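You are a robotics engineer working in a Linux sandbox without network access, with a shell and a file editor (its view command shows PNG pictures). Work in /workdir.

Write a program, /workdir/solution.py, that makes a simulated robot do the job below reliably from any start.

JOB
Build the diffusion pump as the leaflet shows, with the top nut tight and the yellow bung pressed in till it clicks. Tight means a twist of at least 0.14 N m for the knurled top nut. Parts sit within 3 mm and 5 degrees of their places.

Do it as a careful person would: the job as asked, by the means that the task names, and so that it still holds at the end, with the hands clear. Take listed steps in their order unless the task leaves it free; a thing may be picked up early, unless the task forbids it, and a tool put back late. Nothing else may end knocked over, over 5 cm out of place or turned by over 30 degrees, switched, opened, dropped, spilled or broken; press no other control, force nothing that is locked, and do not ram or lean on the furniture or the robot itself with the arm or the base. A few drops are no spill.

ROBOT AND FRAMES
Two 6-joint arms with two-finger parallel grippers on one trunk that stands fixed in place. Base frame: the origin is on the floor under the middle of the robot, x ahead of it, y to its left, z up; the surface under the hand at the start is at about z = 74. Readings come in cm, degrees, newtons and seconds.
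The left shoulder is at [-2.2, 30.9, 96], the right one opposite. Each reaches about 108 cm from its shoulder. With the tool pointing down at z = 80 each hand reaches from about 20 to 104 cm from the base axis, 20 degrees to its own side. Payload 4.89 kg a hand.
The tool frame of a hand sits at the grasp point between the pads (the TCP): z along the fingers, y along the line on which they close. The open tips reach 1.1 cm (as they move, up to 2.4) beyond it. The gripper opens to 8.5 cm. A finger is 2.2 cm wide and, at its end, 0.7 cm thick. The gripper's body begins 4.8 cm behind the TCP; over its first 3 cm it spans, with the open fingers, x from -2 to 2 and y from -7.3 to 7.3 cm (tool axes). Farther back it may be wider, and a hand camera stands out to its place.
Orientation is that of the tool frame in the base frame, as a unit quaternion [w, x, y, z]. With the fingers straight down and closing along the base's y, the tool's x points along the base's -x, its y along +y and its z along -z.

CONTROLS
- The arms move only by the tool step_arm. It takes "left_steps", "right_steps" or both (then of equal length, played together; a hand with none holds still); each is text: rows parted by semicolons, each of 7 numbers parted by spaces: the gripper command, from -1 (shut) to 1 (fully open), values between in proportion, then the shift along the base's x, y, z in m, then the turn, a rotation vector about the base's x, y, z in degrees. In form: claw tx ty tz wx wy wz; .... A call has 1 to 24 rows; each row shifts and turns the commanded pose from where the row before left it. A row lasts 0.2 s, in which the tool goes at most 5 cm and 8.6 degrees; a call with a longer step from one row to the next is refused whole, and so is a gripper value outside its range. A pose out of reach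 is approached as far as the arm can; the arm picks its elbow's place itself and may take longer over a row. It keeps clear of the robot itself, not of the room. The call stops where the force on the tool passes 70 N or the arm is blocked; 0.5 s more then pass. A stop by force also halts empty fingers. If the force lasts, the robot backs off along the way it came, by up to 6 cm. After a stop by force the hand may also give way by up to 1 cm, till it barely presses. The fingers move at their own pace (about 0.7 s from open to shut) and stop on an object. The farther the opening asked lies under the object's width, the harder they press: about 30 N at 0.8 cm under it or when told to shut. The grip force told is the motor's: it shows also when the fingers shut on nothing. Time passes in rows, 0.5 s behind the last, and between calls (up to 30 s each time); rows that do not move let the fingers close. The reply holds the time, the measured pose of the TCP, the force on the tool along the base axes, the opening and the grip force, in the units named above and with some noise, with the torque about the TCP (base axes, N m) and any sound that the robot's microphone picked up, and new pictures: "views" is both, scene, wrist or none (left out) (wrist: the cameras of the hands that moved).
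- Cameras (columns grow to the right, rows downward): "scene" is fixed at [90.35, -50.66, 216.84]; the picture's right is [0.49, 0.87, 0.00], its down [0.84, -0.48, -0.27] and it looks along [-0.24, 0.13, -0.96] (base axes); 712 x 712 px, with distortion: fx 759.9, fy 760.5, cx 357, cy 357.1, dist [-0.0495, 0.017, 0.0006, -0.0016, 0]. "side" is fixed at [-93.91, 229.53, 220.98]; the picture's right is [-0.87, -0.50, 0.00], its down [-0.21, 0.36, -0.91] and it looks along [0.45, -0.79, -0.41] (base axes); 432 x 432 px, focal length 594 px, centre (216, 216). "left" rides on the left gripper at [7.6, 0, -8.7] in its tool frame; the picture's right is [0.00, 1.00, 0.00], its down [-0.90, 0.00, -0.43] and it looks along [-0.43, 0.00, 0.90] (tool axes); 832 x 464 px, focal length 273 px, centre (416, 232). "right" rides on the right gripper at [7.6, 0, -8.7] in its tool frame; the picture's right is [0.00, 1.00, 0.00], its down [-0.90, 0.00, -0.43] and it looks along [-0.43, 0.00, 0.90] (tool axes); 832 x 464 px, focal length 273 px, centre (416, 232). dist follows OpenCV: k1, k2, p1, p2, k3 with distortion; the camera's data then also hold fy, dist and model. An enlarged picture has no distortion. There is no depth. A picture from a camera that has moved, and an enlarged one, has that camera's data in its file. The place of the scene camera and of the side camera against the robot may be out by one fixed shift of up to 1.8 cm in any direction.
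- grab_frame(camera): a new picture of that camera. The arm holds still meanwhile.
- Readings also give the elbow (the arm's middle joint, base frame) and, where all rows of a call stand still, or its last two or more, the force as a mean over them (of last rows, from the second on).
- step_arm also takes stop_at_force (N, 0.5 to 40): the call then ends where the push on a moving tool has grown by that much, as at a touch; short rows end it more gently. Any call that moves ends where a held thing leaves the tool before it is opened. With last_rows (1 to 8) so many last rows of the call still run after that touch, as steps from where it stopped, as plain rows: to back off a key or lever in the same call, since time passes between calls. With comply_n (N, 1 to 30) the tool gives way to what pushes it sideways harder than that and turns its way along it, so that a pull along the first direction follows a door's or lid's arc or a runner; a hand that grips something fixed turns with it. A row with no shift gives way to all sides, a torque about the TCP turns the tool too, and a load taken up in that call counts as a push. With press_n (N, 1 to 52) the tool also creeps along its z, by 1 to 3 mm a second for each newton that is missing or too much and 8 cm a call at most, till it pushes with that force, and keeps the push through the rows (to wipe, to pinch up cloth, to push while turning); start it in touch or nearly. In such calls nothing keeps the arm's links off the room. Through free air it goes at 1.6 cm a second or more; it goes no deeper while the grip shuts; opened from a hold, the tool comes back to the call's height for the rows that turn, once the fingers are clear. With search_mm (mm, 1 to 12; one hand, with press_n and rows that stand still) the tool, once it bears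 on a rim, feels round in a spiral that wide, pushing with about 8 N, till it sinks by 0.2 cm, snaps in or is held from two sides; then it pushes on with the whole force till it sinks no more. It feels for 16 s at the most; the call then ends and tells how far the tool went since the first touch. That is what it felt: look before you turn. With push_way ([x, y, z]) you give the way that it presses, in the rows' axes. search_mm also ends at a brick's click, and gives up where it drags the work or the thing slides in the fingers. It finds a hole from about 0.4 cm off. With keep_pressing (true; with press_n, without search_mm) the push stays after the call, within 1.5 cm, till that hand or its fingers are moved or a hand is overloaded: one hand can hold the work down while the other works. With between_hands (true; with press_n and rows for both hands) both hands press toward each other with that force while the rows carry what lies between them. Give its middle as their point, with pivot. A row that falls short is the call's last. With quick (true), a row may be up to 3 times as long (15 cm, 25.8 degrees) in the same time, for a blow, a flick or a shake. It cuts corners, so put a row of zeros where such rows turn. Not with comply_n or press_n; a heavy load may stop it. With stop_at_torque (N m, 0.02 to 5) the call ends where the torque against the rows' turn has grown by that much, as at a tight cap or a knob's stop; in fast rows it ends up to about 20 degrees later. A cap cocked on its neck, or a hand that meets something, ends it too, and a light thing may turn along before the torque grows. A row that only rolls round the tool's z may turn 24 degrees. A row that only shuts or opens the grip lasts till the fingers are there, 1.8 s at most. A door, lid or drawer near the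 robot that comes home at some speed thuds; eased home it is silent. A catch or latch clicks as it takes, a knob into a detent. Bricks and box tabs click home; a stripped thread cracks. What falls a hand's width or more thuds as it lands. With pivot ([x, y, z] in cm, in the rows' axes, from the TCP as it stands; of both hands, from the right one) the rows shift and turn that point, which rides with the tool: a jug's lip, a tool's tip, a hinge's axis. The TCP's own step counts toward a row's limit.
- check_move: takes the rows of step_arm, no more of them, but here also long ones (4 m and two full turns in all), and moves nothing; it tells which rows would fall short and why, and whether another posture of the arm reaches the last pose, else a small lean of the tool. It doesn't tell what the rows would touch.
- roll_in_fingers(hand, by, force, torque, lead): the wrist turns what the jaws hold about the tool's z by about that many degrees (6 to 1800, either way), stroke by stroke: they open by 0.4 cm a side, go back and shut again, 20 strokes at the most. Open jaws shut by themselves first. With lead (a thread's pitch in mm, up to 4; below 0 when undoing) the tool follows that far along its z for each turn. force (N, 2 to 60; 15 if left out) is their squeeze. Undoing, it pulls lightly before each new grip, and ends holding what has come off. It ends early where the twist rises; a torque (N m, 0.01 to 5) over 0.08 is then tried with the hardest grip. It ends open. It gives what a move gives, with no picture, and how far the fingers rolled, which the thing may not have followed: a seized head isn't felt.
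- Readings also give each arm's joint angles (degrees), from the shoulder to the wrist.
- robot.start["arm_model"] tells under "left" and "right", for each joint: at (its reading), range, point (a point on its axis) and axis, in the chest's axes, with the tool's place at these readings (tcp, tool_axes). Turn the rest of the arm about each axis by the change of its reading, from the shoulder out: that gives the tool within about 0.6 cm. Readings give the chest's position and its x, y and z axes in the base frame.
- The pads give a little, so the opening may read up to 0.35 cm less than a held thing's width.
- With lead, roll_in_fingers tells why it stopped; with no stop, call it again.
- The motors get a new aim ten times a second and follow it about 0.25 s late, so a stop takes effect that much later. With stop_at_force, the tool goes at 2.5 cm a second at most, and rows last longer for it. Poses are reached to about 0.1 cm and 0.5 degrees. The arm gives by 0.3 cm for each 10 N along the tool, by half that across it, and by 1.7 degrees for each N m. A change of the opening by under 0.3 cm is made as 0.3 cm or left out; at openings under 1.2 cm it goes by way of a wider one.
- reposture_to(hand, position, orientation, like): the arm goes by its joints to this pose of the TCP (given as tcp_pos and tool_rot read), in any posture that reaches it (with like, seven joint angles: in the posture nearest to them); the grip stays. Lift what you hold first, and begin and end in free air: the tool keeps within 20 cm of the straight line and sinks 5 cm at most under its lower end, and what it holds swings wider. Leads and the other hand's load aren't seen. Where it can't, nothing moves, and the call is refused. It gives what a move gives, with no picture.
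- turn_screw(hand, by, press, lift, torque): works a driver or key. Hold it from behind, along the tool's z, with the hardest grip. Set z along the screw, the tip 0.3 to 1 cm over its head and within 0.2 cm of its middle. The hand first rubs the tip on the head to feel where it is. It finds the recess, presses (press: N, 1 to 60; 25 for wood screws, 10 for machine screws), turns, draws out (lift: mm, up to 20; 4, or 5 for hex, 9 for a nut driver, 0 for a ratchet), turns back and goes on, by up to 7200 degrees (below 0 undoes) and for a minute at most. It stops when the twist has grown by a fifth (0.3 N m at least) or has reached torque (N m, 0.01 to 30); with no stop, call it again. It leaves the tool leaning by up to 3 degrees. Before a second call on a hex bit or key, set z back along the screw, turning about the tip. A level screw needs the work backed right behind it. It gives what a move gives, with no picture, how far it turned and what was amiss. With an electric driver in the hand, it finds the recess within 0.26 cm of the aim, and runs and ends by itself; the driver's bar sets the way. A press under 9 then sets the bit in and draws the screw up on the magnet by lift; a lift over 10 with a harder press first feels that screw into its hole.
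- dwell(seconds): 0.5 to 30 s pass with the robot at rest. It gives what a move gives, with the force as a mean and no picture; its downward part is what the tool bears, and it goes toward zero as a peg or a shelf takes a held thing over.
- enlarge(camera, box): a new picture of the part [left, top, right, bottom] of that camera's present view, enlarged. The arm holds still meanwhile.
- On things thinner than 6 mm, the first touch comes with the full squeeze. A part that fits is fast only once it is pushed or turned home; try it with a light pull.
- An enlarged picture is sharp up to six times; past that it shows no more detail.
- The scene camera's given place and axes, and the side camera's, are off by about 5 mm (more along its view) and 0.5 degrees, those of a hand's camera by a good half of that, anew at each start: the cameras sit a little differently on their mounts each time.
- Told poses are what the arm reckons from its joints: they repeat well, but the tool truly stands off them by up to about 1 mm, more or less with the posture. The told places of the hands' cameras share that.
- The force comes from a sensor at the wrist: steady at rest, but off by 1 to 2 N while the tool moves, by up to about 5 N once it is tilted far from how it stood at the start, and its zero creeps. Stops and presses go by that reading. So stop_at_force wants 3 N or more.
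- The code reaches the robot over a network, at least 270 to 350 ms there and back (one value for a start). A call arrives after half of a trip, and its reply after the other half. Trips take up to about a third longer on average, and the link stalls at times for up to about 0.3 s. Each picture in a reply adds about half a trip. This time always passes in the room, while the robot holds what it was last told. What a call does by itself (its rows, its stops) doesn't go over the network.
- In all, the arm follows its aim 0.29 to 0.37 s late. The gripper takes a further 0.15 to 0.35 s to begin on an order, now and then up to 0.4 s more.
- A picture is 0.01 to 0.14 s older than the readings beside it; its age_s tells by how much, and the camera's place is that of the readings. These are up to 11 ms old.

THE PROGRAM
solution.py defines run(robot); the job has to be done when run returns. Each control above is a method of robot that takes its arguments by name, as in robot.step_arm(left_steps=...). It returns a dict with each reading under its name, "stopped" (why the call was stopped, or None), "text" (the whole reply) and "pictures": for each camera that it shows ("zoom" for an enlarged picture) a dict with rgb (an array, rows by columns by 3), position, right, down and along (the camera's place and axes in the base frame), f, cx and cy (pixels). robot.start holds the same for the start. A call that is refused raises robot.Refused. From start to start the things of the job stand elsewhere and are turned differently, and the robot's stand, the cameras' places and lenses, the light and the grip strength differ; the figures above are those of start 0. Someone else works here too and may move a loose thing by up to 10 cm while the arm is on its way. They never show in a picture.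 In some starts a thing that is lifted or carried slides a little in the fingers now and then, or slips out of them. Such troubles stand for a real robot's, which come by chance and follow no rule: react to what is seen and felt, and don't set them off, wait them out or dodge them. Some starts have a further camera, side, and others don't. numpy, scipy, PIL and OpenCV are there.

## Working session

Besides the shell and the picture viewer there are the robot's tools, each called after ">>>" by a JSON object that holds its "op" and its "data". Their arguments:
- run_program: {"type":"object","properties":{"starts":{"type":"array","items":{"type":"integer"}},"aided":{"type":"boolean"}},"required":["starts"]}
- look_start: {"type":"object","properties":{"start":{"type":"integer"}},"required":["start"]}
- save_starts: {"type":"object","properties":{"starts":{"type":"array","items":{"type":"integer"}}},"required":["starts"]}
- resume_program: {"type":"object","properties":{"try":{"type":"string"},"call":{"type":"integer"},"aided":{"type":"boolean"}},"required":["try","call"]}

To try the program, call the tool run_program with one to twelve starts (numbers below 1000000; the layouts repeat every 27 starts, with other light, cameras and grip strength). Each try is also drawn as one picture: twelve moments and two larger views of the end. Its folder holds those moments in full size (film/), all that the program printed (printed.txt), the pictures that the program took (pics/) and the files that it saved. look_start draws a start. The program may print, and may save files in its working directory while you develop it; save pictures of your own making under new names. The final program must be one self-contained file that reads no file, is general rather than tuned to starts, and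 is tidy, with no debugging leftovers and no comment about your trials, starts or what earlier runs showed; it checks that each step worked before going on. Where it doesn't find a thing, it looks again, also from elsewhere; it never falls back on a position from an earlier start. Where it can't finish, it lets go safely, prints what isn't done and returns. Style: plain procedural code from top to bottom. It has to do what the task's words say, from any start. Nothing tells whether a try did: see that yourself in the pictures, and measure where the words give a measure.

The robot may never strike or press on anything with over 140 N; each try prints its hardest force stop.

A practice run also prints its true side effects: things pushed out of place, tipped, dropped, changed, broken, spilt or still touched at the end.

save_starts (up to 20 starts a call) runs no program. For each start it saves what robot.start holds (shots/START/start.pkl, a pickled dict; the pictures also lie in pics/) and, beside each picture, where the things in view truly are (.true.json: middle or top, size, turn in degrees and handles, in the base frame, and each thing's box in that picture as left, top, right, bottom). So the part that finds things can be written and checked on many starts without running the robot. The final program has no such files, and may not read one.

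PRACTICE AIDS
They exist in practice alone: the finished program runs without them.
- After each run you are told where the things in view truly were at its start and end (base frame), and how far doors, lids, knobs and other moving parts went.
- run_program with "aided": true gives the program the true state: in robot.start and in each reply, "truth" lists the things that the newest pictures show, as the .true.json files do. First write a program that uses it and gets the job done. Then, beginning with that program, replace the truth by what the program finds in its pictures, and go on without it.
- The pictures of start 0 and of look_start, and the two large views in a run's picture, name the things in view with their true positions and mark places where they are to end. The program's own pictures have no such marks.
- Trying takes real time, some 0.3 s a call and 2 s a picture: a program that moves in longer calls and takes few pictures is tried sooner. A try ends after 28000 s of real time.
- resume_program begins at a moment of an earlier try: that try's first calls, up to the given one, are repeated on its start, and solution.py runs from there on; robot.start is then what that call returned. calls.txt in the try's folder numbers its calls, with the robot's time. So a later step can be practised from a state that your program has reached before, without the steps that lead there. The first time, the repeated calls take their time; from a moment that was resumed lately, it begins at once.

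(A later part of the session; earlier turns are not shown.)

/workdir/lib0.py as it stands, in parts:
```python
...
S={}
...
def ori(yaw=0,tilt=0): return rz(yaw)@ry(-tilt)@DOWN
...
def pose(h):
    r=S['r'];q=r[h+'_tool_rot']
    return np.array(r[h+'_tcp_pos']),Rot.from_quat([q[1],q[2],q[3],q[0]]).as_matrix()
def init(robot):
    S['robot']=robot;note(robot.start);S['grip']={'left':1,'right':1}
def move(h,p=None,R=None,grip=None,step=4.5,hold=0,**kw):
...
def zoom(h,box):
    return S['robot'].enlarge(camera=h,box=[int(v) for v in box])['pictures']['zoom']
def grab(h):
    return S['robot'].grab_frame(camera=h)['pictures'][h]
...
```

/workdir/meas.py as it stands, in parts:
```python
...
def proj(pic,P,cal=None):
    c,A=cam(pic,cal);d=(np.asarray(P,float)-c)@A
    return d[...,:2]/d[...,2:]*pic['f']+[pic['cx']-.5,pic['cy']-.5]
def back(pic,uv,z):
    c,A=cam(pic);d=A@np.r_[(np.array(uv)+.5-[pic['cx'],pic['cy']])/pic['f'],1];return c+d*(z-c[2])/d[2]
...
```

View /workdir/v/a.png

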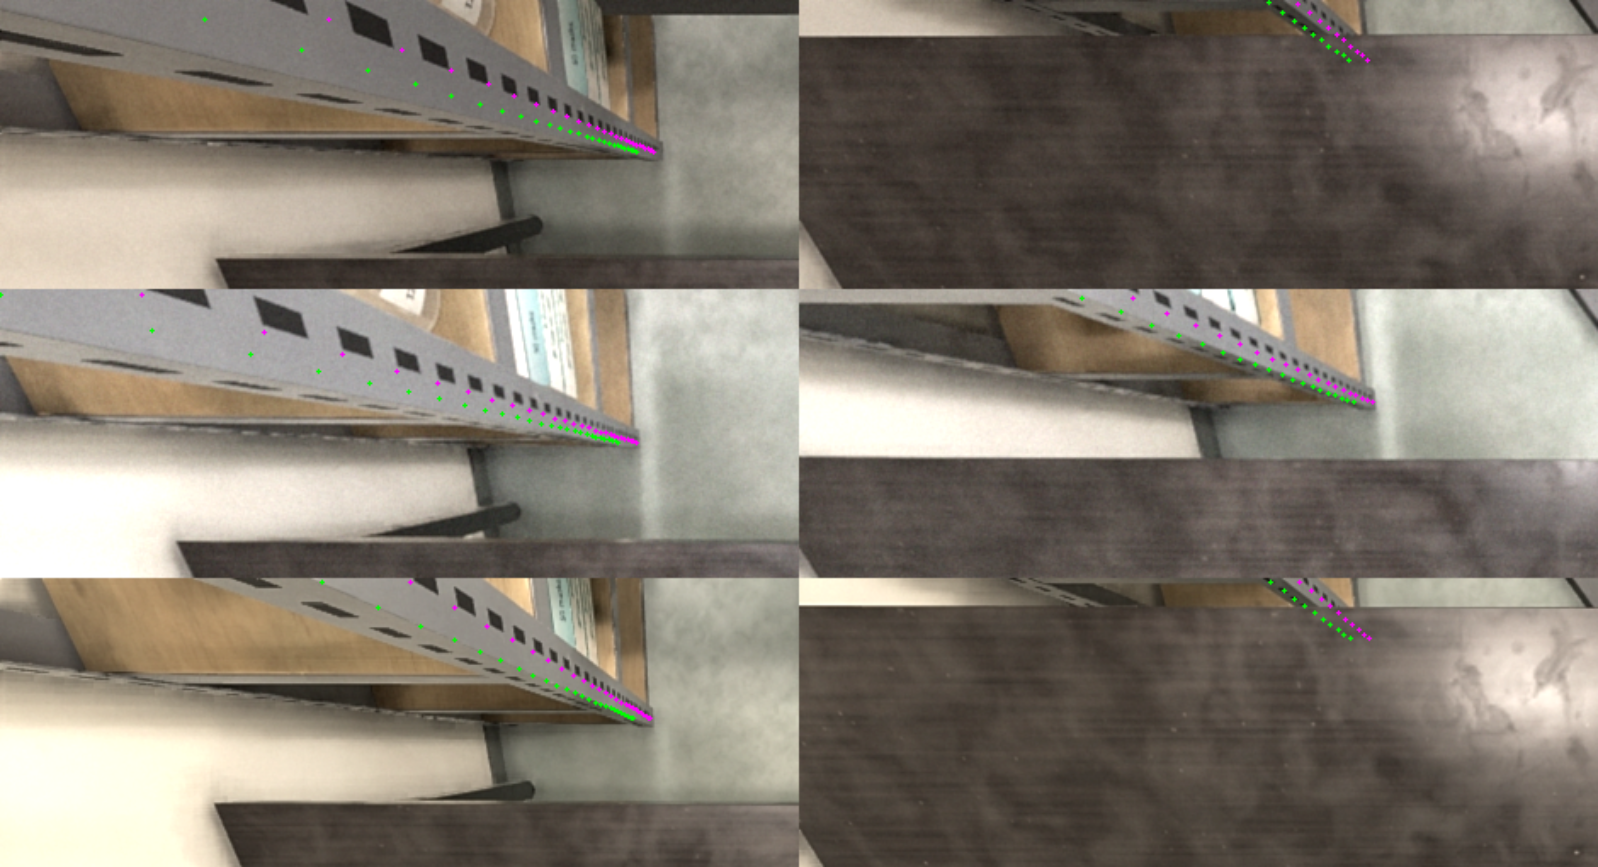

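```bash
cd /workdir; python3 - <<'E'
import sys;sys.path.insert(0,'/workdir')
from meas import *
import pickle
def az(s,i,uv):
    pic=pickle.load(open(f'runs/006_start{s}/log.pkl','rb'))['survey'][i];p=back(pic,np.array(uv)/1.7,0);print(s,pic['position'],p);return pic['position'][:2],p[:2]
A=[]
for s,dx,i,uv in((3,10,0,(300,85)),(3,10,0,(660,157)),(8,20,0,(300,404-289)),(8,20,0,(636,447-289)),(8,20,1,(1374-799,408-289)),(7,10,0,(652,724-578)),(7,10,0,(300,640-578))):
    c,p=az(s,i,uv);c=c-[dx,0];p=p-[dx,0];d=(p-c)/np.linalg.norm(p-c);n=np.array([-d[1],d[0]]);A.append([*n,n@c])
A=np.array(A);x=np.linalg.lstsq(A[:,:2],A[:,2],rcond=None)[0];print(x,A[:,:2]@x-A[:,2])
# contact poses
def arm(p,t=0):
    W=np.array(p)+24.2*np.array([-np.sin(np.radians(t)),0,np.cos(np.radians(t))]);d=W[:2]-[6,-42];rho=np.linalg.norm(d);pan=np.arctan2(d[1],d[0])-np.arcsin(13.35/rho)
    return pan,np.sqrt(rho**2-13.35**2)-9.97,W[2]
for p,t,dx in(((35.03,-46.75,110),0,10),((37.44,-45.61,113.6),0,10),((44.8,-43.06,112),0,20),((46.47,-45.62,110.2),0,10),((74,-54.55,109),12,20)):
    pan,r1,z=arm(p,t);q=x+[dx,0]-[6,-42];print(np.degrees(pan),'w1',r1,z,'post radial',q@[np.cos(pan),np.sin(pan)],'lat',q@[-np.sin(pan),np.cos(pan)])
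d=pickle.load(open('shots/2/start.pkl','rb'));pic=d['pictures']['scene']
for z in(140,145,150,155):print(z,proj(pic,[x[0],x[1],z]))
im=pic['rgb'].copy()
for z in range(60,160,10): cv2.circle(im,tuple(proj(pic,[x[0],x[1],z]).astype(int)),2,(255,0,255),-1)
cv2.imwrite('v/a.png',cv2.resize(im[60:460,280:712],None,fx=2,fy=2)[...,::-1])
E
```

```text
3 [ 27.43 -46.75 118.61] [  10.436 -134.848   -0.   ]
3 [ 27.43 -46.75 118.61] [ 24.099 -57.729  -0.   ]
8 [ 37.21 -43.06 120.61] [  25.731 -133.601    0.   ]
8 [ 37.21 -43.06 120.61] [ 33.948 -59.04   -0.   ]
8 [ 44.38 -29.99 117.61] [ 33.971 -58.674  -0.   ]
7 [ 29.84 -45.61 122.27] [ 24.056 -58.737   0.   ]
7 [ 29.84 -45.61 122.27] [   7.853 -134.875   -0.   ]
[ 15.887 -54.236] [-0.098  0.697  0.093  0.939  0.286 -0.139 -1.776]
-36.28254854804718 w1 16.242228062490227 134.2 post radial 23.271577050236537 lat 1.9047047676837987
-31.50135010809126 w1 18.722912016733325 137.79999999999998 post radial 23.34935685872261 lat -0.041628609833289774
-21.682244739292102 w1 26.476414089729047 136.2 post radial 32.29268596931793 lat -0.32838505231014564
-24.29297336148351 w1 28.40581008916945 134.4 post radial 23.15958861944829 lat -2.9711367580531616
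-23.272246864958003 w1 52.83379496713303 132.6711719377581 post radial 32.289364151208 lat 0.5677733405573128
140 [465.336 168.393]
145 [465.672 150.217]
150 [466.01  131.928]
155 [466.35  113.525]
```

View /workdir/v/a.png

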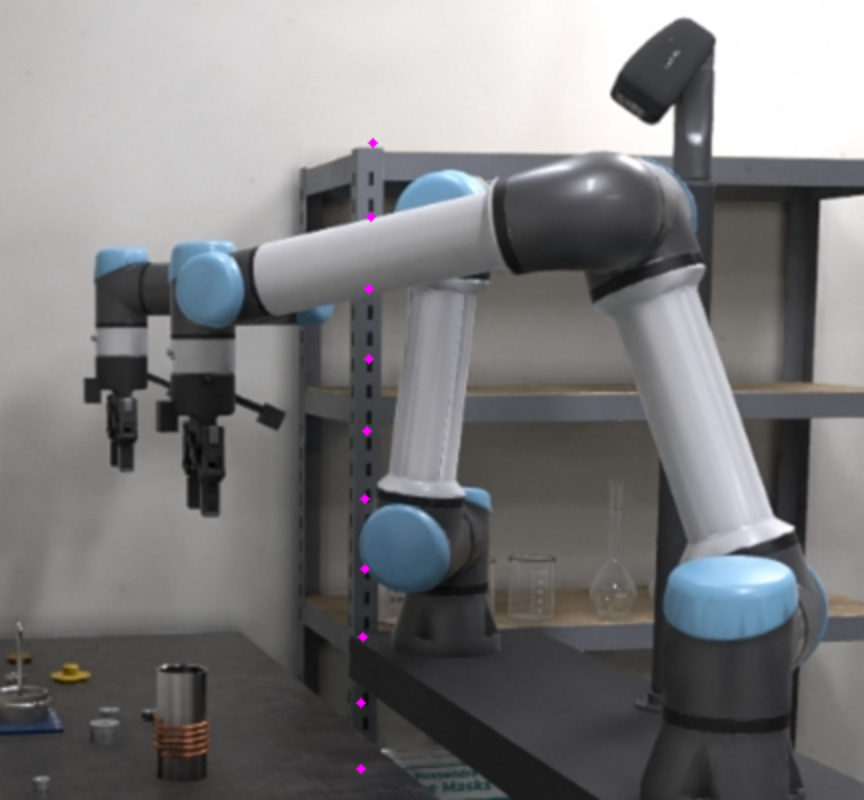

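```bash
cd /workdir; cat > t.py <<'E'
def run(robot):
    init(robot);log=[]
    move('left',[30,45,125])
    for yaw,g in((0,8.5),(90,8.5),(90,5),(90,2)):
        P=np.array([62,-10,106.])
        az=np.degrees(np.arctan2(*(robot.start['pictures']['scene']['position']-P)[1::-1]))-90
        move('right',P,ori(yaw+az),grip=g/4.25-1,hold=3)
        u,v=proj(robot.start['pictures']['scene'],P+[0,0,13])
        z=zoom('scene',[u-80,v-80,u+80,v+80]);log.append((z,pose('right'),S['r']['right_finger_gap'],grab('right')))
    pickle.dump(log,open('log.pkl','wb'))
    print(robot.check_move(right_steps='1 0.2 0 0 0 0 0;1 0.3 0 0 0 0 0'))
    print(robot.check_move(right_steps='1 0.02 0 0 0 0 0;1 0.03 0 0 0 0 0'))
E
cat lib0.py t.py > solution.py
```

```text
(no output)
```

>>> {"op": "run_program", "data": {"starts": [2], "aided": true}}

```text
start 2: the program ran to its end; ended at 20 s after 15 calls; force stops 0; side effects: none; picture: runs/007_start2/film.png
truly, at the start (base frame, cm): splash plate middle [73.4, -40.9, 74.4], turned -3.0 degrees; large chimney middle [57.1, -19.4, 75.2], turned -104.0 degrees; large jet skirt middle [64.1, -47.2, 74.7], turned -164.0 degrees; medium chimney middle [55.5, -27.7, 75.1], turned 99.0 degrees; medium jet skirt middle [63.6, -73.2, 74.7], turned -107.0 degrees; small chimney middle [67.2, 5.1, 75.0], turned 85.0 degrees; small jet skirt middle [76.6, -28.3, 74.7], turned 68.0 degrees; copper cold cap middle [87.4, -57.6, 74.8], turned 152.0 degrees; pump barrel middle [50.5, -1.2, 80.2], turned 35.0 degrees; knurled top nut middle [49.8, -30.3, 74.6], turned -130.0 degrees; inlet bung middle [57.3, -57.3, 75.2], turned -20.0 degrees
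truly, at the end (base frame, cm): splash plate middle [73.4, -40.9, 74.4], turned -3.0 degrees; large chimney middle [57.1, -19.4, 75.2], turned -104.0 degrees; large jet skirt middle [64.1, -47.2, 74.7], turned -164.0 degrees; medium chimney middle [55.5, -27.7, 75.1], turned 99.0 degrees; medium jet skirt middle [63.6, -73.2, 74.7], turned -107.0 degrees; small chimney middle [67.2, 5.1, 75.0], turned 85.0 degrees; small jet skirt middle [76.6, -28.3, 74.7], turned 68.0 degrees; copper cold cap middle [87.4, -57.6, 74.8], turned 152.0 degrees; pump barrel middle [50.5, -1.2, 80.2], turned 35.0 degrees; knurled top nut middle [49.8, -30.3, 74.6], turned -130.0 degrees; inlet bung middle [57.3, -57.3, 75.2], turned -20.0 degrees; diffusion pump leaflet middle [92.6, -30.2, 87.3], turned -91.0 degrees
t': 0, 'foot_top_z': [74.0, 75.5]}, {'name': 'copper cold cap', 'centre': [87.4, -57.6, 74.8], 'size': [3.3, 3.3, 1.6], 'yaw': 152.0, 'tilt': 0, 'foot_top_z': [74.0, 75.6]}, {'name': 'pump barrel', 'centre': [50.5, -1.2, 80.2], 'size': [6.6, 6.6, 12.4], 'yaw': 35.0, 'tilt': 0, 'foot_top_z': [74.0, 86.4]}, {'name': 'knurled top nut', 'centre': [49.8, -30.3, 74.6], 'size': [2.2, 2.1, 1.2], 'yaw': -130.0, 'tilt': 0, 'foot_top_z': [74.0, 75.2]}, {'name': 'inlet bung', 'centre': [57.3, -57.3, 75.2], 'size': [5.8, 5.8, 2.4], 'yaw': -20.0, 'tilt': 0, 'foot_top_z': [74.0, 76.4]}, {'name': 'diffusion pump leaflet', 'centre': [92.6, -30.2, 87.3], 'size': [42.0, 19.3, 26.5], 'yaw': -91.0, 'tilt': 0, 'foot_top_z': [74.0, 100.5]}], 'pictures': {}}
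{'stopped': None, 'text': 'every row is in reach', 'every row is in reach': '', 'truth': [{'name': 'splash plate', 'centre': [73.4, -40.9, 74.4], 'size': [4.4, 4.4, 0.9], 'yaw': -3.0, 'tilt': 0, 'foot_top_z': [74.0, 74.9]}, {'name': 'large chimney', 'centre': [57.1, -19.4, 75.2], 'size': [3.6, 3.4, 2.4], 'yaw': -104.0, 'tilt': 0, 'foot_top_z': [74.0, 76.4]}, {'name': 'large jet skirt', 'centre': [64.1, -47.2, 74.7], 'size': [4.7, 4.7, 1.5], 'yaw': -164.0, 'tilt': 0, 'foot_top_z': [74.0, 75.5]}, {'name': 'medium chimney', 'centre': [55.5, -27.7, 75.1], 'size': [2.6, 2.5, 2.2], 'yaw': 99.0, 'tilt': 0, 'foot_top_z': [74.0, 76.2]}, {'name': 'medium jet skirt', 'centre': [63.6, -73.2, 74.7], 'size': [3.8, 3.8, 1.5], 'yaw': -107.0, 'tilt': 0, 'foot_top_z': [74.0, 75.5]}, {'name': 'small chimney', 'centre': [67.2, 5.1, 75.0], 'size': [1.8, 1.7, 2.0], 'yaw': 85.0, 'tilt': 0, 'foot_top_z': [74.0, 76.0]}, {'name': 'small jet skirt', 'centre': [76.6, -28.3, 74.7], 'size': [3.0, 3.0, 1.5], 'yaw': 68.0, 'tilt': 0, 'foot_top_z': [74.0, 75.5]}, {'name': 'copper cold cap', 'centre': [87.4, -57.6, 74.8], 'size': [3.3, 3.3, 1.6], 'yaw': 152.0, 'tilt': 0, 'foot_top_z': [74.0, 75.6]}, {'name': 'pump barrel', 'centre': [50.5, -1.2, 80.2], 'size': [6.6, 6.6, 12.4], 'yaw': 35.0, 'tilt': 0, 'foot_top_z': [74.0, 86.4]}, {'name': 'knurled top nut', 'centre': [49.8, -30.3, 74.6], 'size': [2.2, 2.1, 1.2], 'yaw': -130.0, 'tilt': 0, 'foot_top_z': [74.0, 75.2]}, {'name': 'inlet bung', 'centre': [57.3, -57.3, 75.2], 'size': [5.8, 5.8, 2.4], 'yaw': -20.0, 'tilt': 0, 'foot_top_z': [74.0, 76.4]}, {'name': 'diffusion pump leaflet', 'centre': [92.6, -30.2, 87.3], 'size': [42.0, 19.3, 26.5], 'yaw': -91.0, 'tilt': 0, 'foot_top_z': [74.0, 100.5]}], 'pictures': {}}
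```

```bash
cd /workdir; python3 - <<'E'
import sys;sys.path.insert(0,'/workdir')
from meas import *
L=pickle.load(open('runs/007_start2/log.pkl','rb'));ims=[]
for i,(z,(p,R),g,_) in enumerate(L):
    k=18;a,b=np.meshgrid(np.arange(-13,13,1/k),np.arange(-32,5,1/k))
    P=p+a[...,None]*R[:,0 if i==0 else 1]+b[...,None]*R[:,2]
    uv=proj(z,P).astype(np.float32);im=cv2.convertScaleAbs(cv2.remap(z['rgb'],uv[...,0],uv[...,1],cv2.INTER_LINEAR),alpha=1.6,beta=10)
    for x in range(-12,13,2):
        for y in range(-30,5,2): cv2.circle(im,((x+13)*k,(y+32)*k),3 if x==0 and y==0 else 1,(255,0,255) if x%10 and y%10 else (0,255,0),-1)
    ims.append(im);print(g)
cv2.imwrite('v/a.png',np.hstack(ims)[...,::-1])
E
```

```text
8.52
8.52
5.04
2.04
```

View /workdir/v/a.png

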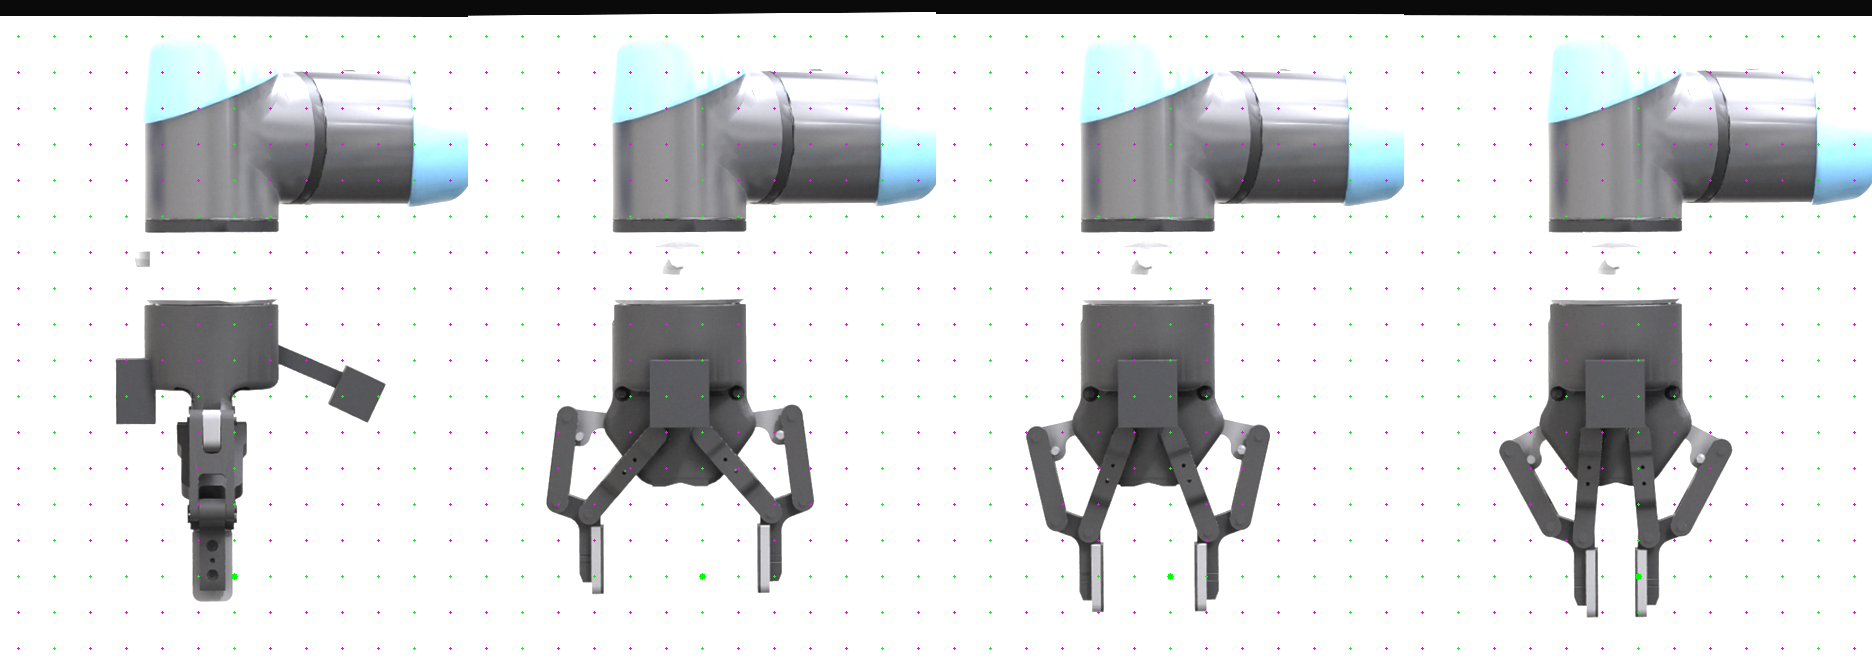

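```bash
mkdir -p /workdir/src; cd /workdir/src; cat > a_head.py <<'E'
"""Builds the diffusion pump in the leaflet's order.

The hand cameras find the bench, the boiler and the parts by their outlines. Each part is
picked up, measured in the fingers, put on the boiler's axis and checked there.

Lengths are in cm, angles in degrees, all in the base frame. A hand's pose is
[x, y, z, yaw, lean]: the fingers always close along a level line. A part's place is
(foot, axis): the middle of its underside and the direction of its top.
"""
import cv2
import numpy as np
from scipy.optimize import least_squares
from scipy.spatial.transform import Rotation

UP = np.array([0.0, 0.0, 1.0])

# The work cell, measured from the bench's near right corner.
BENCH_Z = 74.0
BENCH_SIZE = np.array([80.0, 126.0])
SHELF_CORNER = np.array([-10.3, 36.0])
BINDER_CORNER = np.array([53.0, 11.8])
BOWL_MIDDLE = np.array([71.5, 117.0])
LEAFLET_WIDTH, LEAFLET_HEIGHT, LEAFLET_DEPTH, LEAFLET_SLOPE = 42.0, 26.5, 19.3, 0.46

# The boiler: heights over the bench, and how far its side port stands from the rod.
ROD_TOP, PORT_TOP, PORT_OUT = 13.8, 4.9, 7.8

NUT_TORQUE = 0.2
NUT_PITCH_MM = 1.0


def bored(radius, height):
    return [(0.35, 0), (radius, 0), (radius, height), (0.41, height), (0.35, height - 0.06), (0.35, 0.06)]


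def skirt(radius):
    return [(radius - 0.15, 0), (radius, 0), (radius, 0.87), (0.92, 1.5), (0.35, 1.5), (0.35, 0.9), (radius - 0.15, 0.9)]


# Cross sections as (radius, height), counterclockwise.
SECTION = {
    "splash plate": bored(2.2, 0.9),
    "large chimney": bored(1.8, 2.4),
    "large skirt": skirt(2.35),
    "medium chimney": bored(1.3, 2.2),
    "medium skirt": skirt(1.9),
    "small chimney": bored(0.9, 2.0),
    "small skirt": skirt(1.5),
    "top nut": bored(1.1, 1.2),
    "cold cap": [(1.3, 0), (1.65, 0), (1.65, 1.42), (1.45, 1.6), (0, 1.6), (0, 1.2), (1.3, 1.2)],
    "barrel": [(2.6, 0), (2.85, 0), (2.85, 12.4), (2.6, 12.4)],
    "bung": [(0, 0), (2.55, 0), (2.55, 0.7), (2.9, 0.7), (2.9, 0.96), (1.1, 1.0), (1.1, 2.2), (0.9, 2.4), (0, 2.4)],
    "boiler": [(0, 3.0), (4.0, 3.0), (4.0, 3.4), (3.6, 3.4), (3.6, 4.4), (3.15, 4.4), (2.95, 4.2), (2.95, 3.4),
               (0.3, 3.4), (0.3, ROD_TOP - 0.1), (0.2, ROD_TOP), (0, ROD_TOP)],
    "port": [(0, -0.3), (1.5, -0.3), (1.5, 0), (0.85, 0), (0.85, -0.25), (0, -0.25)],
}
RADIUS = {name: max(r for r, _ in section) for name, section in SECTION.items()}
HEIGHT = {name: max(z for _, z in section) for name, section in SECTION.items()}

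# The leaflet's steps: the part, the height of its foot over the bench when it is in place,
# the width at which it is gripped, and the height over its foot that the finger tips go down to.
STEPS = [
    ("splash plate", 3.4, 4.4, 0.15),
    ("large chimney", 4.3, 3.6, 1.0),
    ("large skirt", 5.8, 4.7, 0.15),
    ("medium chimney", 7.3, 2.6, 0.7),
    ("medium skirt", 8.6, 3.8, 0.15),
    ("small chimney", 10.1, 1.8, 0.5),
    ("small skirt", 11.2, 3.0, 0.15),
    ("top nut", 12.7, 2.2, 0.2),
    ("cold cap", 12.7, 3.3, 0.2),
    ("barrel", 3.4, 5.7, 9.4),
    ("bung", 15.1, 2.2, 1.15),
]
PARTS = [step[0] for step in STEPS]
SEAT = {step[0]: BENCH_Z + step[1] for step in STEPS}
WIDTH = {step[0]: step[2] for step in STEPS}
TIP_LEVEL = {step[0]: step[3] for step in STEPS}
COLOURED = {"large skirt", "medium skirt", "small skirt", "cold cap", "bung"}

CAMERA_AT = np.array([7.6, 0.0, -8.65])
CAMERA_AXES = np.array([[0, 1, 0], [-0.903, 0, -0.43], [-0.43, 0, 0.903]]).T
CAMERA_F, CAMERA_MIDDLE = 272.8, np.array([416.0, 232.0])
OPEN = 8.5

world = {}


class Trouble(Exception):
    """A step did not go as it should; the text tells what was seen or felt."""


def unit(vector):
    return vector / np.linalg.norm(vector, axis=-1, keepdims=True)


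def turn(degrees):
    return Rotation.from_rotvec(degrees, degrees=True).as_matrix()


def heading(degrees):
    angle = np.radians(degrees)
    return np.stack([np.cos(angle), np.sin(angle), 0 * angle], -1)


def angle_between(a, b):
    return np.degrees(np.arccos(np.clip(a @ b, -1, 1)))


def grid(*spans):
    """All offsets within the given (half span, step) along x, y and z."""
    axes = [np.arange(-round(half / step), round(half / step) + 1) * step for half, step in spans]
    points = np.stack(np.meshgrid(*axes, indexing="ij"), -1).reshape(-1, len(spans))
    return np.pad(points, ((0, 0), (0, 3 - len(spans))))


def tool_axes(pose):
    """The tool's x, y and z axes as columns, for one pose or many."""
    pose = np.asarray(pose, float)
    ahead, lean = heading(pose[..., 3]), np.radians(pose[..., 4:5])
    along = np.sin(lean) * ahead - np.cos(lean) * UP
    across = heading(pose[..., 3] + 90)
    return np.stack([np.cross(across, along), across, along], -1)


def finger_reach(gap):
    """How far the finger tips stand beyond the TCP at this opening."""
    return np.sqrt(5.75 ** 2 - (gap / 2 - 0.55) ** 2) - 3.3

E
cat > b_vision.py <<'E'

# ---------------------------------------------------------------- pictures and outlines

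def make_view(picture, mount, gap):
    """A hand camera's picture with its corrected place, its edges and where the fingers cover it."""
    told = np.array(picture["position"]), np.stack([picture[k] for k in ("right", "down", "along")], 1)
    view = {"told": told, "f": picture["f"], "middle": np.array([picture["cx"], picture["cy"]]) - 0.5}
    view["eye"], view["axes"] = mounted(told, mount)
    zoomed = picture["f"] > 1.5 * CAMERA_F
    view["rgb"] = cv2.GaussianBlur(picture["rgb"].astype(np.float32), (0, 0), 1.3 if zoomed else 0.8)
    view["open"] = finger_mask(view, gap)
    return view


def mounted(told, mount):
    return told[0] + told[1] @ mount[:3], told[1] @ turn(mount[3:])


def project(view, points):
    local = (np.asarray(points) - view["eye"]) @ view["axes"]
    return local[..., :2] / np.maximum(local[..., 2:], 0.1) * view["f"] + view["middle"]


def on_level(view, pixels, z):
    """The points at height z that these pixels show."""
    flat = (np.asarray(pixels, float) - view["middle"]) / view["f"]
    rays = np.concatenate([flat, np.ones_like(flat[..., :1])], -1) @ view["axes"].T
    return view["eye"] + rays * (z - view["eye"][2]) / np.minimum(rays[..., 2:], -1e-3)


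def pixels_per_cm(view, point):
    return view["f"] / max((point - view["eye"]) @ view["axes"][:, 2], 1.0)


def lookup(image, pixels, outside=0):
    columns, rows = np.round(pixels[..., 0]).astype(int), np.round(pixels[..., 1]).astype(int)
    inside = (columns >= 0) & (columns < image.shape[1]) & (rows >= 0) & (rows < image.shape[0])
    values = image[rows * inside, columns * inside]
    values[~inside] = outside
    return values


def cover(view, mask, points, grow=0):
    """Clears the mask where the hull of these points lies in the picture."""
    hull = cv2.convexHull(np.clip(project(view, points), -2e4, 2e4).astype(np.int32))
    cv2.fillConvexPoly(mask, hull, 0)
    if grow:
        cv2.polylines(mask, [hull], True, 0, 2 * grow)


def finger_mask(view, gap):
    mask = np.ones(view["rgb"].shape[:2], np.uint8)
    mask[:2], mask[-2:], mask[:, :2], mask[:, -2:] = 0, 0, 0, 0
    tip, inner = finger_reach(gap), gap / 2
    blocks = [((-1.2, 1.2), (inner + 0.05, inner + 1.4), (tip - 3.8, tip + 0.1)),
              ((-1.6, 1.6), (inner - 0.1, inner + 3.4), (tip - 6.0, tip - 3.4)),
              ((-2.0, 2.0), (0.0, 7.4), (-8.0, -4.5))]
    axes = view["told"][1] @ CAMERA_AXES.T
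    tcp = view["told"][0] - axes @ CAMERA_AT
    for xs, ys, zs in blocks:
        for side in (-1, 1):
            corners = np.array([[x, side * y, z] for x in xs for y in ys for z in zs])
            cover(view, mask, tcp + corners @ axes.T)
    return mask


def edge_maps(view):
    """The picture's edges, and for each of eight directions the distance to the next such edge."""
    if "edges" not in view:
        across = cv2.Sobel(view["rgb"], cv2.CV_32F, 1, 0) / 8
        down = cv2.Sobel(view["rgb"], cv2.CV_32F, 0, 1) / 8
        strongest = (across ** 2 + down ** 2).argmax(2)[..., None]
        across, down = (np.take_along_axis(g, strongest, 2)[..., 0] for g in (across, down))
        view["grain"] = max(float(np.median(np.hypot(across, down))), 0.4)
        edges = cv2.Canny((across * 50).astype(np.int16), (down * 50).astype(np.int16),
                          125 * view["grain"], 225 * view["grain"], L2gradient=True) > 0
        direction = np.arctan2(down, across) / np.pi * 8
        distances = []
        for sector in range(8):
            fits = edges & (np.abs((direction - sector + 4) % 8 - 4) < 1.0)
            distances.append(cv2.distanceTransform((~fits).astype(np.uint8), cv2.DIST_L2, 3))
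        view["edges"], view["strength"], view["distances"] = edges, np.hypot(across, down), np.stack(distances)
    return view["distances"]


def solid_of(name):
    """The cross section as a raster of 50 pixels a cm, with its origin at radius 0 and height -1."""
    solids = world.setdefault("solids", {})
    if name not in solids:
        solid = np.zeros((800, 220), np.uint8)
        cv2.fillPoly(solid, [np.round((np.array(SECTION[name]) + [0, 1]) * 50).astype(np.int32)], 1)
        solids[name] = cv2.erode(solid, np.ones((3, 3), np.uint8))
    return solids[name]


def frame_of(axis):
    side = unit(np.cross(axis, [0.0, 1.0, 0.0] if abs(axis[1]) < 0.9 else UP))
    return np.stack([side, np.cross(axis, side), axis], 1)


def outline(name, place, eye):
    """The edge points that show from the eye, from the part's foot, with their tangents and weights."""
    foot, axis = place
    frame = frame_of(axis)
    eye = (eye - foot) @ frame
    section = np.array(SECTION[name], float)
    points, tangents, weights = [], [], []
    for (r, z), (next_r, next_z) in zip(section, np.roll(section, -1, 0)):
        if r > 0:
            ring = heading(np.linspace(0, 360, int(12 + 16 * r), endpoint=False))
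            points.append(r * ring + z * UP)
            tangents.append(np.cross(UP, ring))
            weights.append(np.full(len(ring), 0.4 if foot[2] + z * axis[2] < BENCH_Z + 0.1 and axis[2] > 0.9 else 1.0))
        if next_z - z > 0.5 and r > 0:
            cosine = (r + (next_r - r) / (next_z - z) * (eye[2] - z)) / max(np.hypot(eye[0], eye[1]), 1e-6)
            if abs(cosine) < 1:
                share = np.linspace(0.1, 0.9, int(2 + 2.5 * (next_z - z)))[:, None]
                for side in (-1, 1):
                    out = heading(np.degrees(np.arctan2(eye[1], eye[0]) + side * np.arccos(cosine)))
                    low, high = r * out + z * UP, next_r * out + next_z * UP
                    points.append(low + share * (high - low))
                    tangents.append(np.tile(unit(high - low), (len(share), 1)))
                    weights.append(np.full(len(share), 0.6))
    points, tangents, weights = (np.concatenate(a) for a in (points, tangents, weights))
    steps = np.r_[np.arange(0.05, 1, 0.05), np.arange(1, np.hypot(2 * RADIUS[name], HEIGHT[name]), 0.13)]
    rays = points[:, None] + steps[:, None] * unit(eye - points)[:, None]
    cells = np.stack([np.hypot(rays[..., 0], rays[..., 1]), rays[..., 2] + 1], -1) * 50
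    shown = ~lookup(solid_of(name), cells).any(1)
    return points[shown] @ frame.T, tangents[shown] @ frame.T, weights[shown]


def image_normals(view, points, tangents):
    along = project(view, points + 0.01 * tangents) - project(view, points)
    return unit(np.stack([along[:, 1], -along[:, 0]], 1) + 1e-9)


def agreement(view, name, place, offsets, tolerance):
    """For each offset of the place, the share of the outline that lies on like-directed edges."""
    points, tangents, weights = outline(name, place, view["eye"])
    points = points + place[0]
    normals = image_normals(view, points, tangents)
    sector = np.round(np.arctan2(normals[:, 1], normals[:, 0]) / np.pi * 8).astype(int) % 8
    pixels = project(view, points + offsets[:, None])
    seen = lookup(view["open"], pixels) > 0
    columns, rows = (np.round(pixels[..., k]).astype(int) * seen for k in (0, 1))
    near = np.clip(1 - (edge_maps(view)[sector, rows, columns] / tolerance) ** 2, 0, 1)
    return (near * seen) @ weights / np.maximum(seen @ weights, 0.7 * weights.sum())


def search(view, name, places, offsets, step):
    """The best of these places, each tried at all offsets, with its agreement."""
    tolerance = max(2.0, 1.2 * step * pixels_per_cm(view, places[0][0]))
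    best = (-1.0, None)
    for foot, axis in places:
        scores = agreement(view, name, (foot, axis), offsets, tolerance)
        if scores.max() > best[0]:
            best = (scores.max(), (foot + offsets[scores.argmax()], axis))
    return best


def edge_pairs(view, name, place, reach):
    """Outline points, and for each the edge that lies next to it in the picture."""
    edge_maps(view)
    points, tangents, weights = outline(name, place, view["eye"])
    pixels, normals = project(view, points + place[0]), image_normals(view, points + place[0], tangents)
    steps = np.arange(-reach - 1, reach + 1.1, 0.5)
    line = (pixels[:, None] + steps[:, None] * normals[:, None]).astype(np.float32)
    colours = cv2.remap(view["rgb"], line[..., 0], line[..., 1], cv2.INTER_LINEAR, borderMode=cv2.BORDER_REPLICATE)
    slope = np.abs(colours[:, 2:] - colours[:, :-2]).max(2)
    peaks = (slope[:, 1:-1] >= slope[:, :-2]) & (slope[:, 1:-1] > slope[:, 2:])
    index = (peaks * np.sqrt(slope[:, 1:-1]) * np.exp(-(steps[2:-2] / reach) ** 2)).argmax(1)
    before, at, after = (slope[np.arange(len(index)), index + k] for k in (0, 1, 2))
    shift = steps[index + 2] + 0.25 * np.clip((before - after) / (before - 2 * at + after - 1e-6), -2, 2)
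    weights = weights * np.clip(at / view["grain"] / 6 - 0.3, 0, 1) * lookup(view["open"], pixels) * peaks.any(1)
    return points, pixels + shift[:, None] * normals, normals, weights


def misfit(view, points, found, normals, weights, scale):
    error = ((project(view, points) - found) * normals).sum(1) / scale
    return weights * error / np.sqrt(1 + np.abs(error))


def refine(view, name, place, freedom, reaches=(5, 3, 2)):
    """Fits the place to the edges. Each row of freedom is a shift and a turn that it may make."""
    for reach in reaches:
        points, found, normals, weights = edge_pairs(view, name, place, reach)
        pivot = place[1] * HEIGHT[name] / 2

        def errors(amounts):
            move = amounts @ freedom
            moved = place[0] + pivot + move[:3] + (points - pivot) @ turn(move[3:]).T
            return np.r_[misfit(view, moved, found, normals, weights, reach / 4), amounts]

        move = least_squares(errors, np.zeros(len(freedom)), loss="cauchy", f_scale=1.0, max_nfev=15).x @ freedom
        place = place[0] + pivot + move[:3] - turn(move[3:]) @ pivot, turn(move[3:]) @ place[1]
    return agreement(view, name, place, np.zeros((1, 3)), 2.5)[0], place


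SLIDING = np.eye(6)[:2]
FLOATING = np.eye(6)[:3]


def locate(view, name, place, spread, rise=0.0):
    """Finds a part within spread of a place, and within rise over or under it."""
    step = max(spread / 9, 0.06)
    _, place = search(view, name, [place], grid((spread, step), (spread, step), (rise, 2 * step)), step)
    fine = step / 3
    _, place = search(view, name, [place], grid((1.3 * step, fine), (1.3 * step, fine), (min(rise, 2 * step), 2 * fine)), fine)
    return refine(view, name, place, FLOATING if rise else SLIDING)


def colour_fits(view, name, place):
    """Whether the part is brass, copper or yellow if it should be, and grey if not."""
    foot, axis = place
    if name == "barrel" or name not in PARTS:
        return True
    ring = heading(np.arange(0, 360, 15.0)) @ frame_of(axis).T
    toward = np.sign((view["eye"] - foot) @ axis)
    face = foot + axis * HEIGHT[name] * (0.5 + 0.4 * toward) + ring * 0.7 * RADIUS[name]
    colours = lookup(view["rgb"], project(view, face))
    warmth = np.median((colours[:, 0] - colours[:, 2]) / (colours.max(1) + 5))
    return warmth > 0.3 if name in COLOURED else warmth < 0.4


def fit_mount(views, foot):
    """How the camera sits on its mount and where the boiler is, from views of it from several sides."""
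    places = [locate(view, "boiler", (foot, UP), 1.5, 1.2)[1] for view in views]
    state = np.r_[np.zeros(6), np.mean([place[0][:2] for place in places], 0), np.zeros(3 * len(views))]
    for reach in (4, 3, 2, 2):
        pairs = [edge_pairs(view, "boiler", place, reach) for view, place in zip(views, places)]

        def feet(state):
            return np.r_[state[6:8], BENCH_Z] + state[8:].reshape(-1, 3)

        def errors(state):
            parts = [state[:3] / 0.5, state[3:6] / 0.5, state[8:] / 0.006]
            for view, foot, (points, found, normals, weights) in zip(views, feet(state), pairs):
                view["eye"], view["axes"] = mounted(view["told"], state[:6])
                parts.append(misfit(view, foot + points, found, normals, weights, 0.7))
            return np.concatenate(parts)

        state = least_squares(errors, state, max_nfev=30).x
        errors(state)
        places = [(foot, UP) for foot in feet(state)]
    scores = [agreement(view, "boiler", place, np.zeros((1, 3)), 2.5)[0] for view, place in zip(views, places)]
    return state[:6], [place[0] for place in places], scores

E
cd ..; cat > dev.py <<'E'
import glob,pickle,numpy as np,cv2,time
np.set_printoptions(precision=3,suppress=True,linewidth=200)
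exec(''.join(open(f).read() for f in sorted(glob.glob('/workdir/src/[a-y]_*.py'))))
def draw(view,name,place,im=None,col=(255,0,255)):
    if im is None:
        im=np.clip(view['rgb'],0,255).astype(np.uint8);im[view['open']==0]//=2
    P,_,_=outline(name,place,view['eye'])
    for u in project(view,P+place[0]): cv2.circle(im,tuple(np.round(u).astype(int)),1,col,-1)
    return im
def sheet(ims,cols,out='v/a.png',w=None):
    ims=[cv2.resize(i,(w,int(i.shape[0]*w/i.shape[1])),interpolation=cv2.INTER_AREA) if w else i for i in ims]
    while len(ims)%cols:ims.append(ims[0]*0)
    cv2.imwrite('/workdir/'+out,np.vstack([np.hstack(ims[i:i+cols]) for i in range(0,len(ims),cols)])[...,::-1])
NM={'splash plate':'splash plate','large chimney':'large chimney','large jet skirt':'large skirt','medium chimney':'medium chimney','medium jet skirt':'medium skirt','small chimney':'small chimney','small jet skirt':'small skirt','copper cold cap':'cold cap','pump barrel':'barrel','knurled top nut':'top nut','inlet bung':'bung'}
E
cat > t1.py <<'E'
from dev import *
ims=[];M={}
for s in range(12):
    L=pickle.load(open(f'runs/006_start{s}/log.pkl','rb'));t=time.time()
    views=[make_view(z,np.zeros(6),8.5) for w,z in L['cal']]
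    w=make_view(L['cal'][0][0],np.zeros(6),8.5)
    lf=L['truth']['diffusion pump leaflet']['centre']
    best=max((locate(w,'boiler',(np.array([lf[0]-24.3+a,lf[1]+b,74]),UP),3,.9) for a in(-4,0,4) for b in(-4,0,4)),key=lambda r:r[0])
    m,feet,sc=fit_mount(views,np.r_[best[1][0][:2],74]);M[s]=(m,feet)
    print(s,m,feet[2],np.abs(np.array(feet)-feet[2]).max(),np.array(sc),round(time.time()-t,1))
    if s in(1,3,8):ims+=[draw(views[i],'boiler',(feet[i],UP)) for i in(1,2)]
pickle.dump(M,open('mounts.pkl','wb'));sheet(ims,2)
E
python3 t1.py
```

```text
0 [-0.026 -0.     0.642 -0.097  0.055  0.416] [ 66.559 -30.958  73.998] 0.021655473459166075 [0.799 0.765 0.825 0.742 0.798] 2.6
1 [-0.297  0.002  0.479 -0.18   0.296 -0.085] [ 71.577 -30.969  73.998] 0.014795463693658917 [0.751 0.752 0.762 0.703 0.773] 2.5
2 [ 0.208 -0.311 -0.478 -0.224 -0.143 -0.371] [ 66.635 -30.934  73.999] 0.00493460203793461 [0.814 0.807 0.792 0.762 0.816] 2.3
3 [-0.011 -0.118 -0.174 -0.198 -0.407 -0.048] [ 76.593 -30.926  73.997] 0.016631061794761592 [0.811 0.774 0.78  0.776 0.776] 2.3
4 [ 0.066 -0.168 -0.277 -0.338 -0.164 -0.205] [ 71.522 -30.854  73.995] 0.023246448130400665 [0.757 0.722 0.791 0.767 0.752] 2.3
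5 [-0.06  -0.026  0.182 -0.051  0.081 -0.341] [ 71.591 -35.96   73.998] 0.02444877635149112 [0.721 0.732 0.694 0.69  0.772] 2.3
6 [ 0.119  0.212 -0.458  0.099 -0.023 -0.009] [ 66.607 -30.985  73.994] 0.027674480373931942 [0.794 0.774 0.797 0.744 0.785] 2.3
7 [-0.024 -0.033 -0.045 -0.305  0.335 -0.136] [ 76.574 -31.042  73.997] 0.015900102496452462 [0.854 0.799 0.77  0.786 0.765] 2.5
8 [-0.073  0.049  0.295 -0.285  0.097 -0.055] [ 86.589 -30.996  74.002] 0.013328893921496388 [0.749 0.724 0.692 0.698 0.661] 2.3
9 [ 0.409  0.062 -0.135 -0.283 -0.084 -0.033] [ 66.628 -31.053  73.996] 0.013801819701228624 [0.806 0.768 0.808 0.754 0.796] 2.4
10 [-0.083  0.117  0.122 -0.131  0.15   0.273] [ 76.585 -30.992  73.997] 0.015728074815086757 [0.768 0.801 0.758 0.697 0.745] 2.3
11 [ 0.061  0.184  0.464 -0.318  0.033 -0.279] [ 66.569 -30.985  73.997] 0.018272110981982337 [0.706 0.726 0.753 0.734 0.736] 2.2
```

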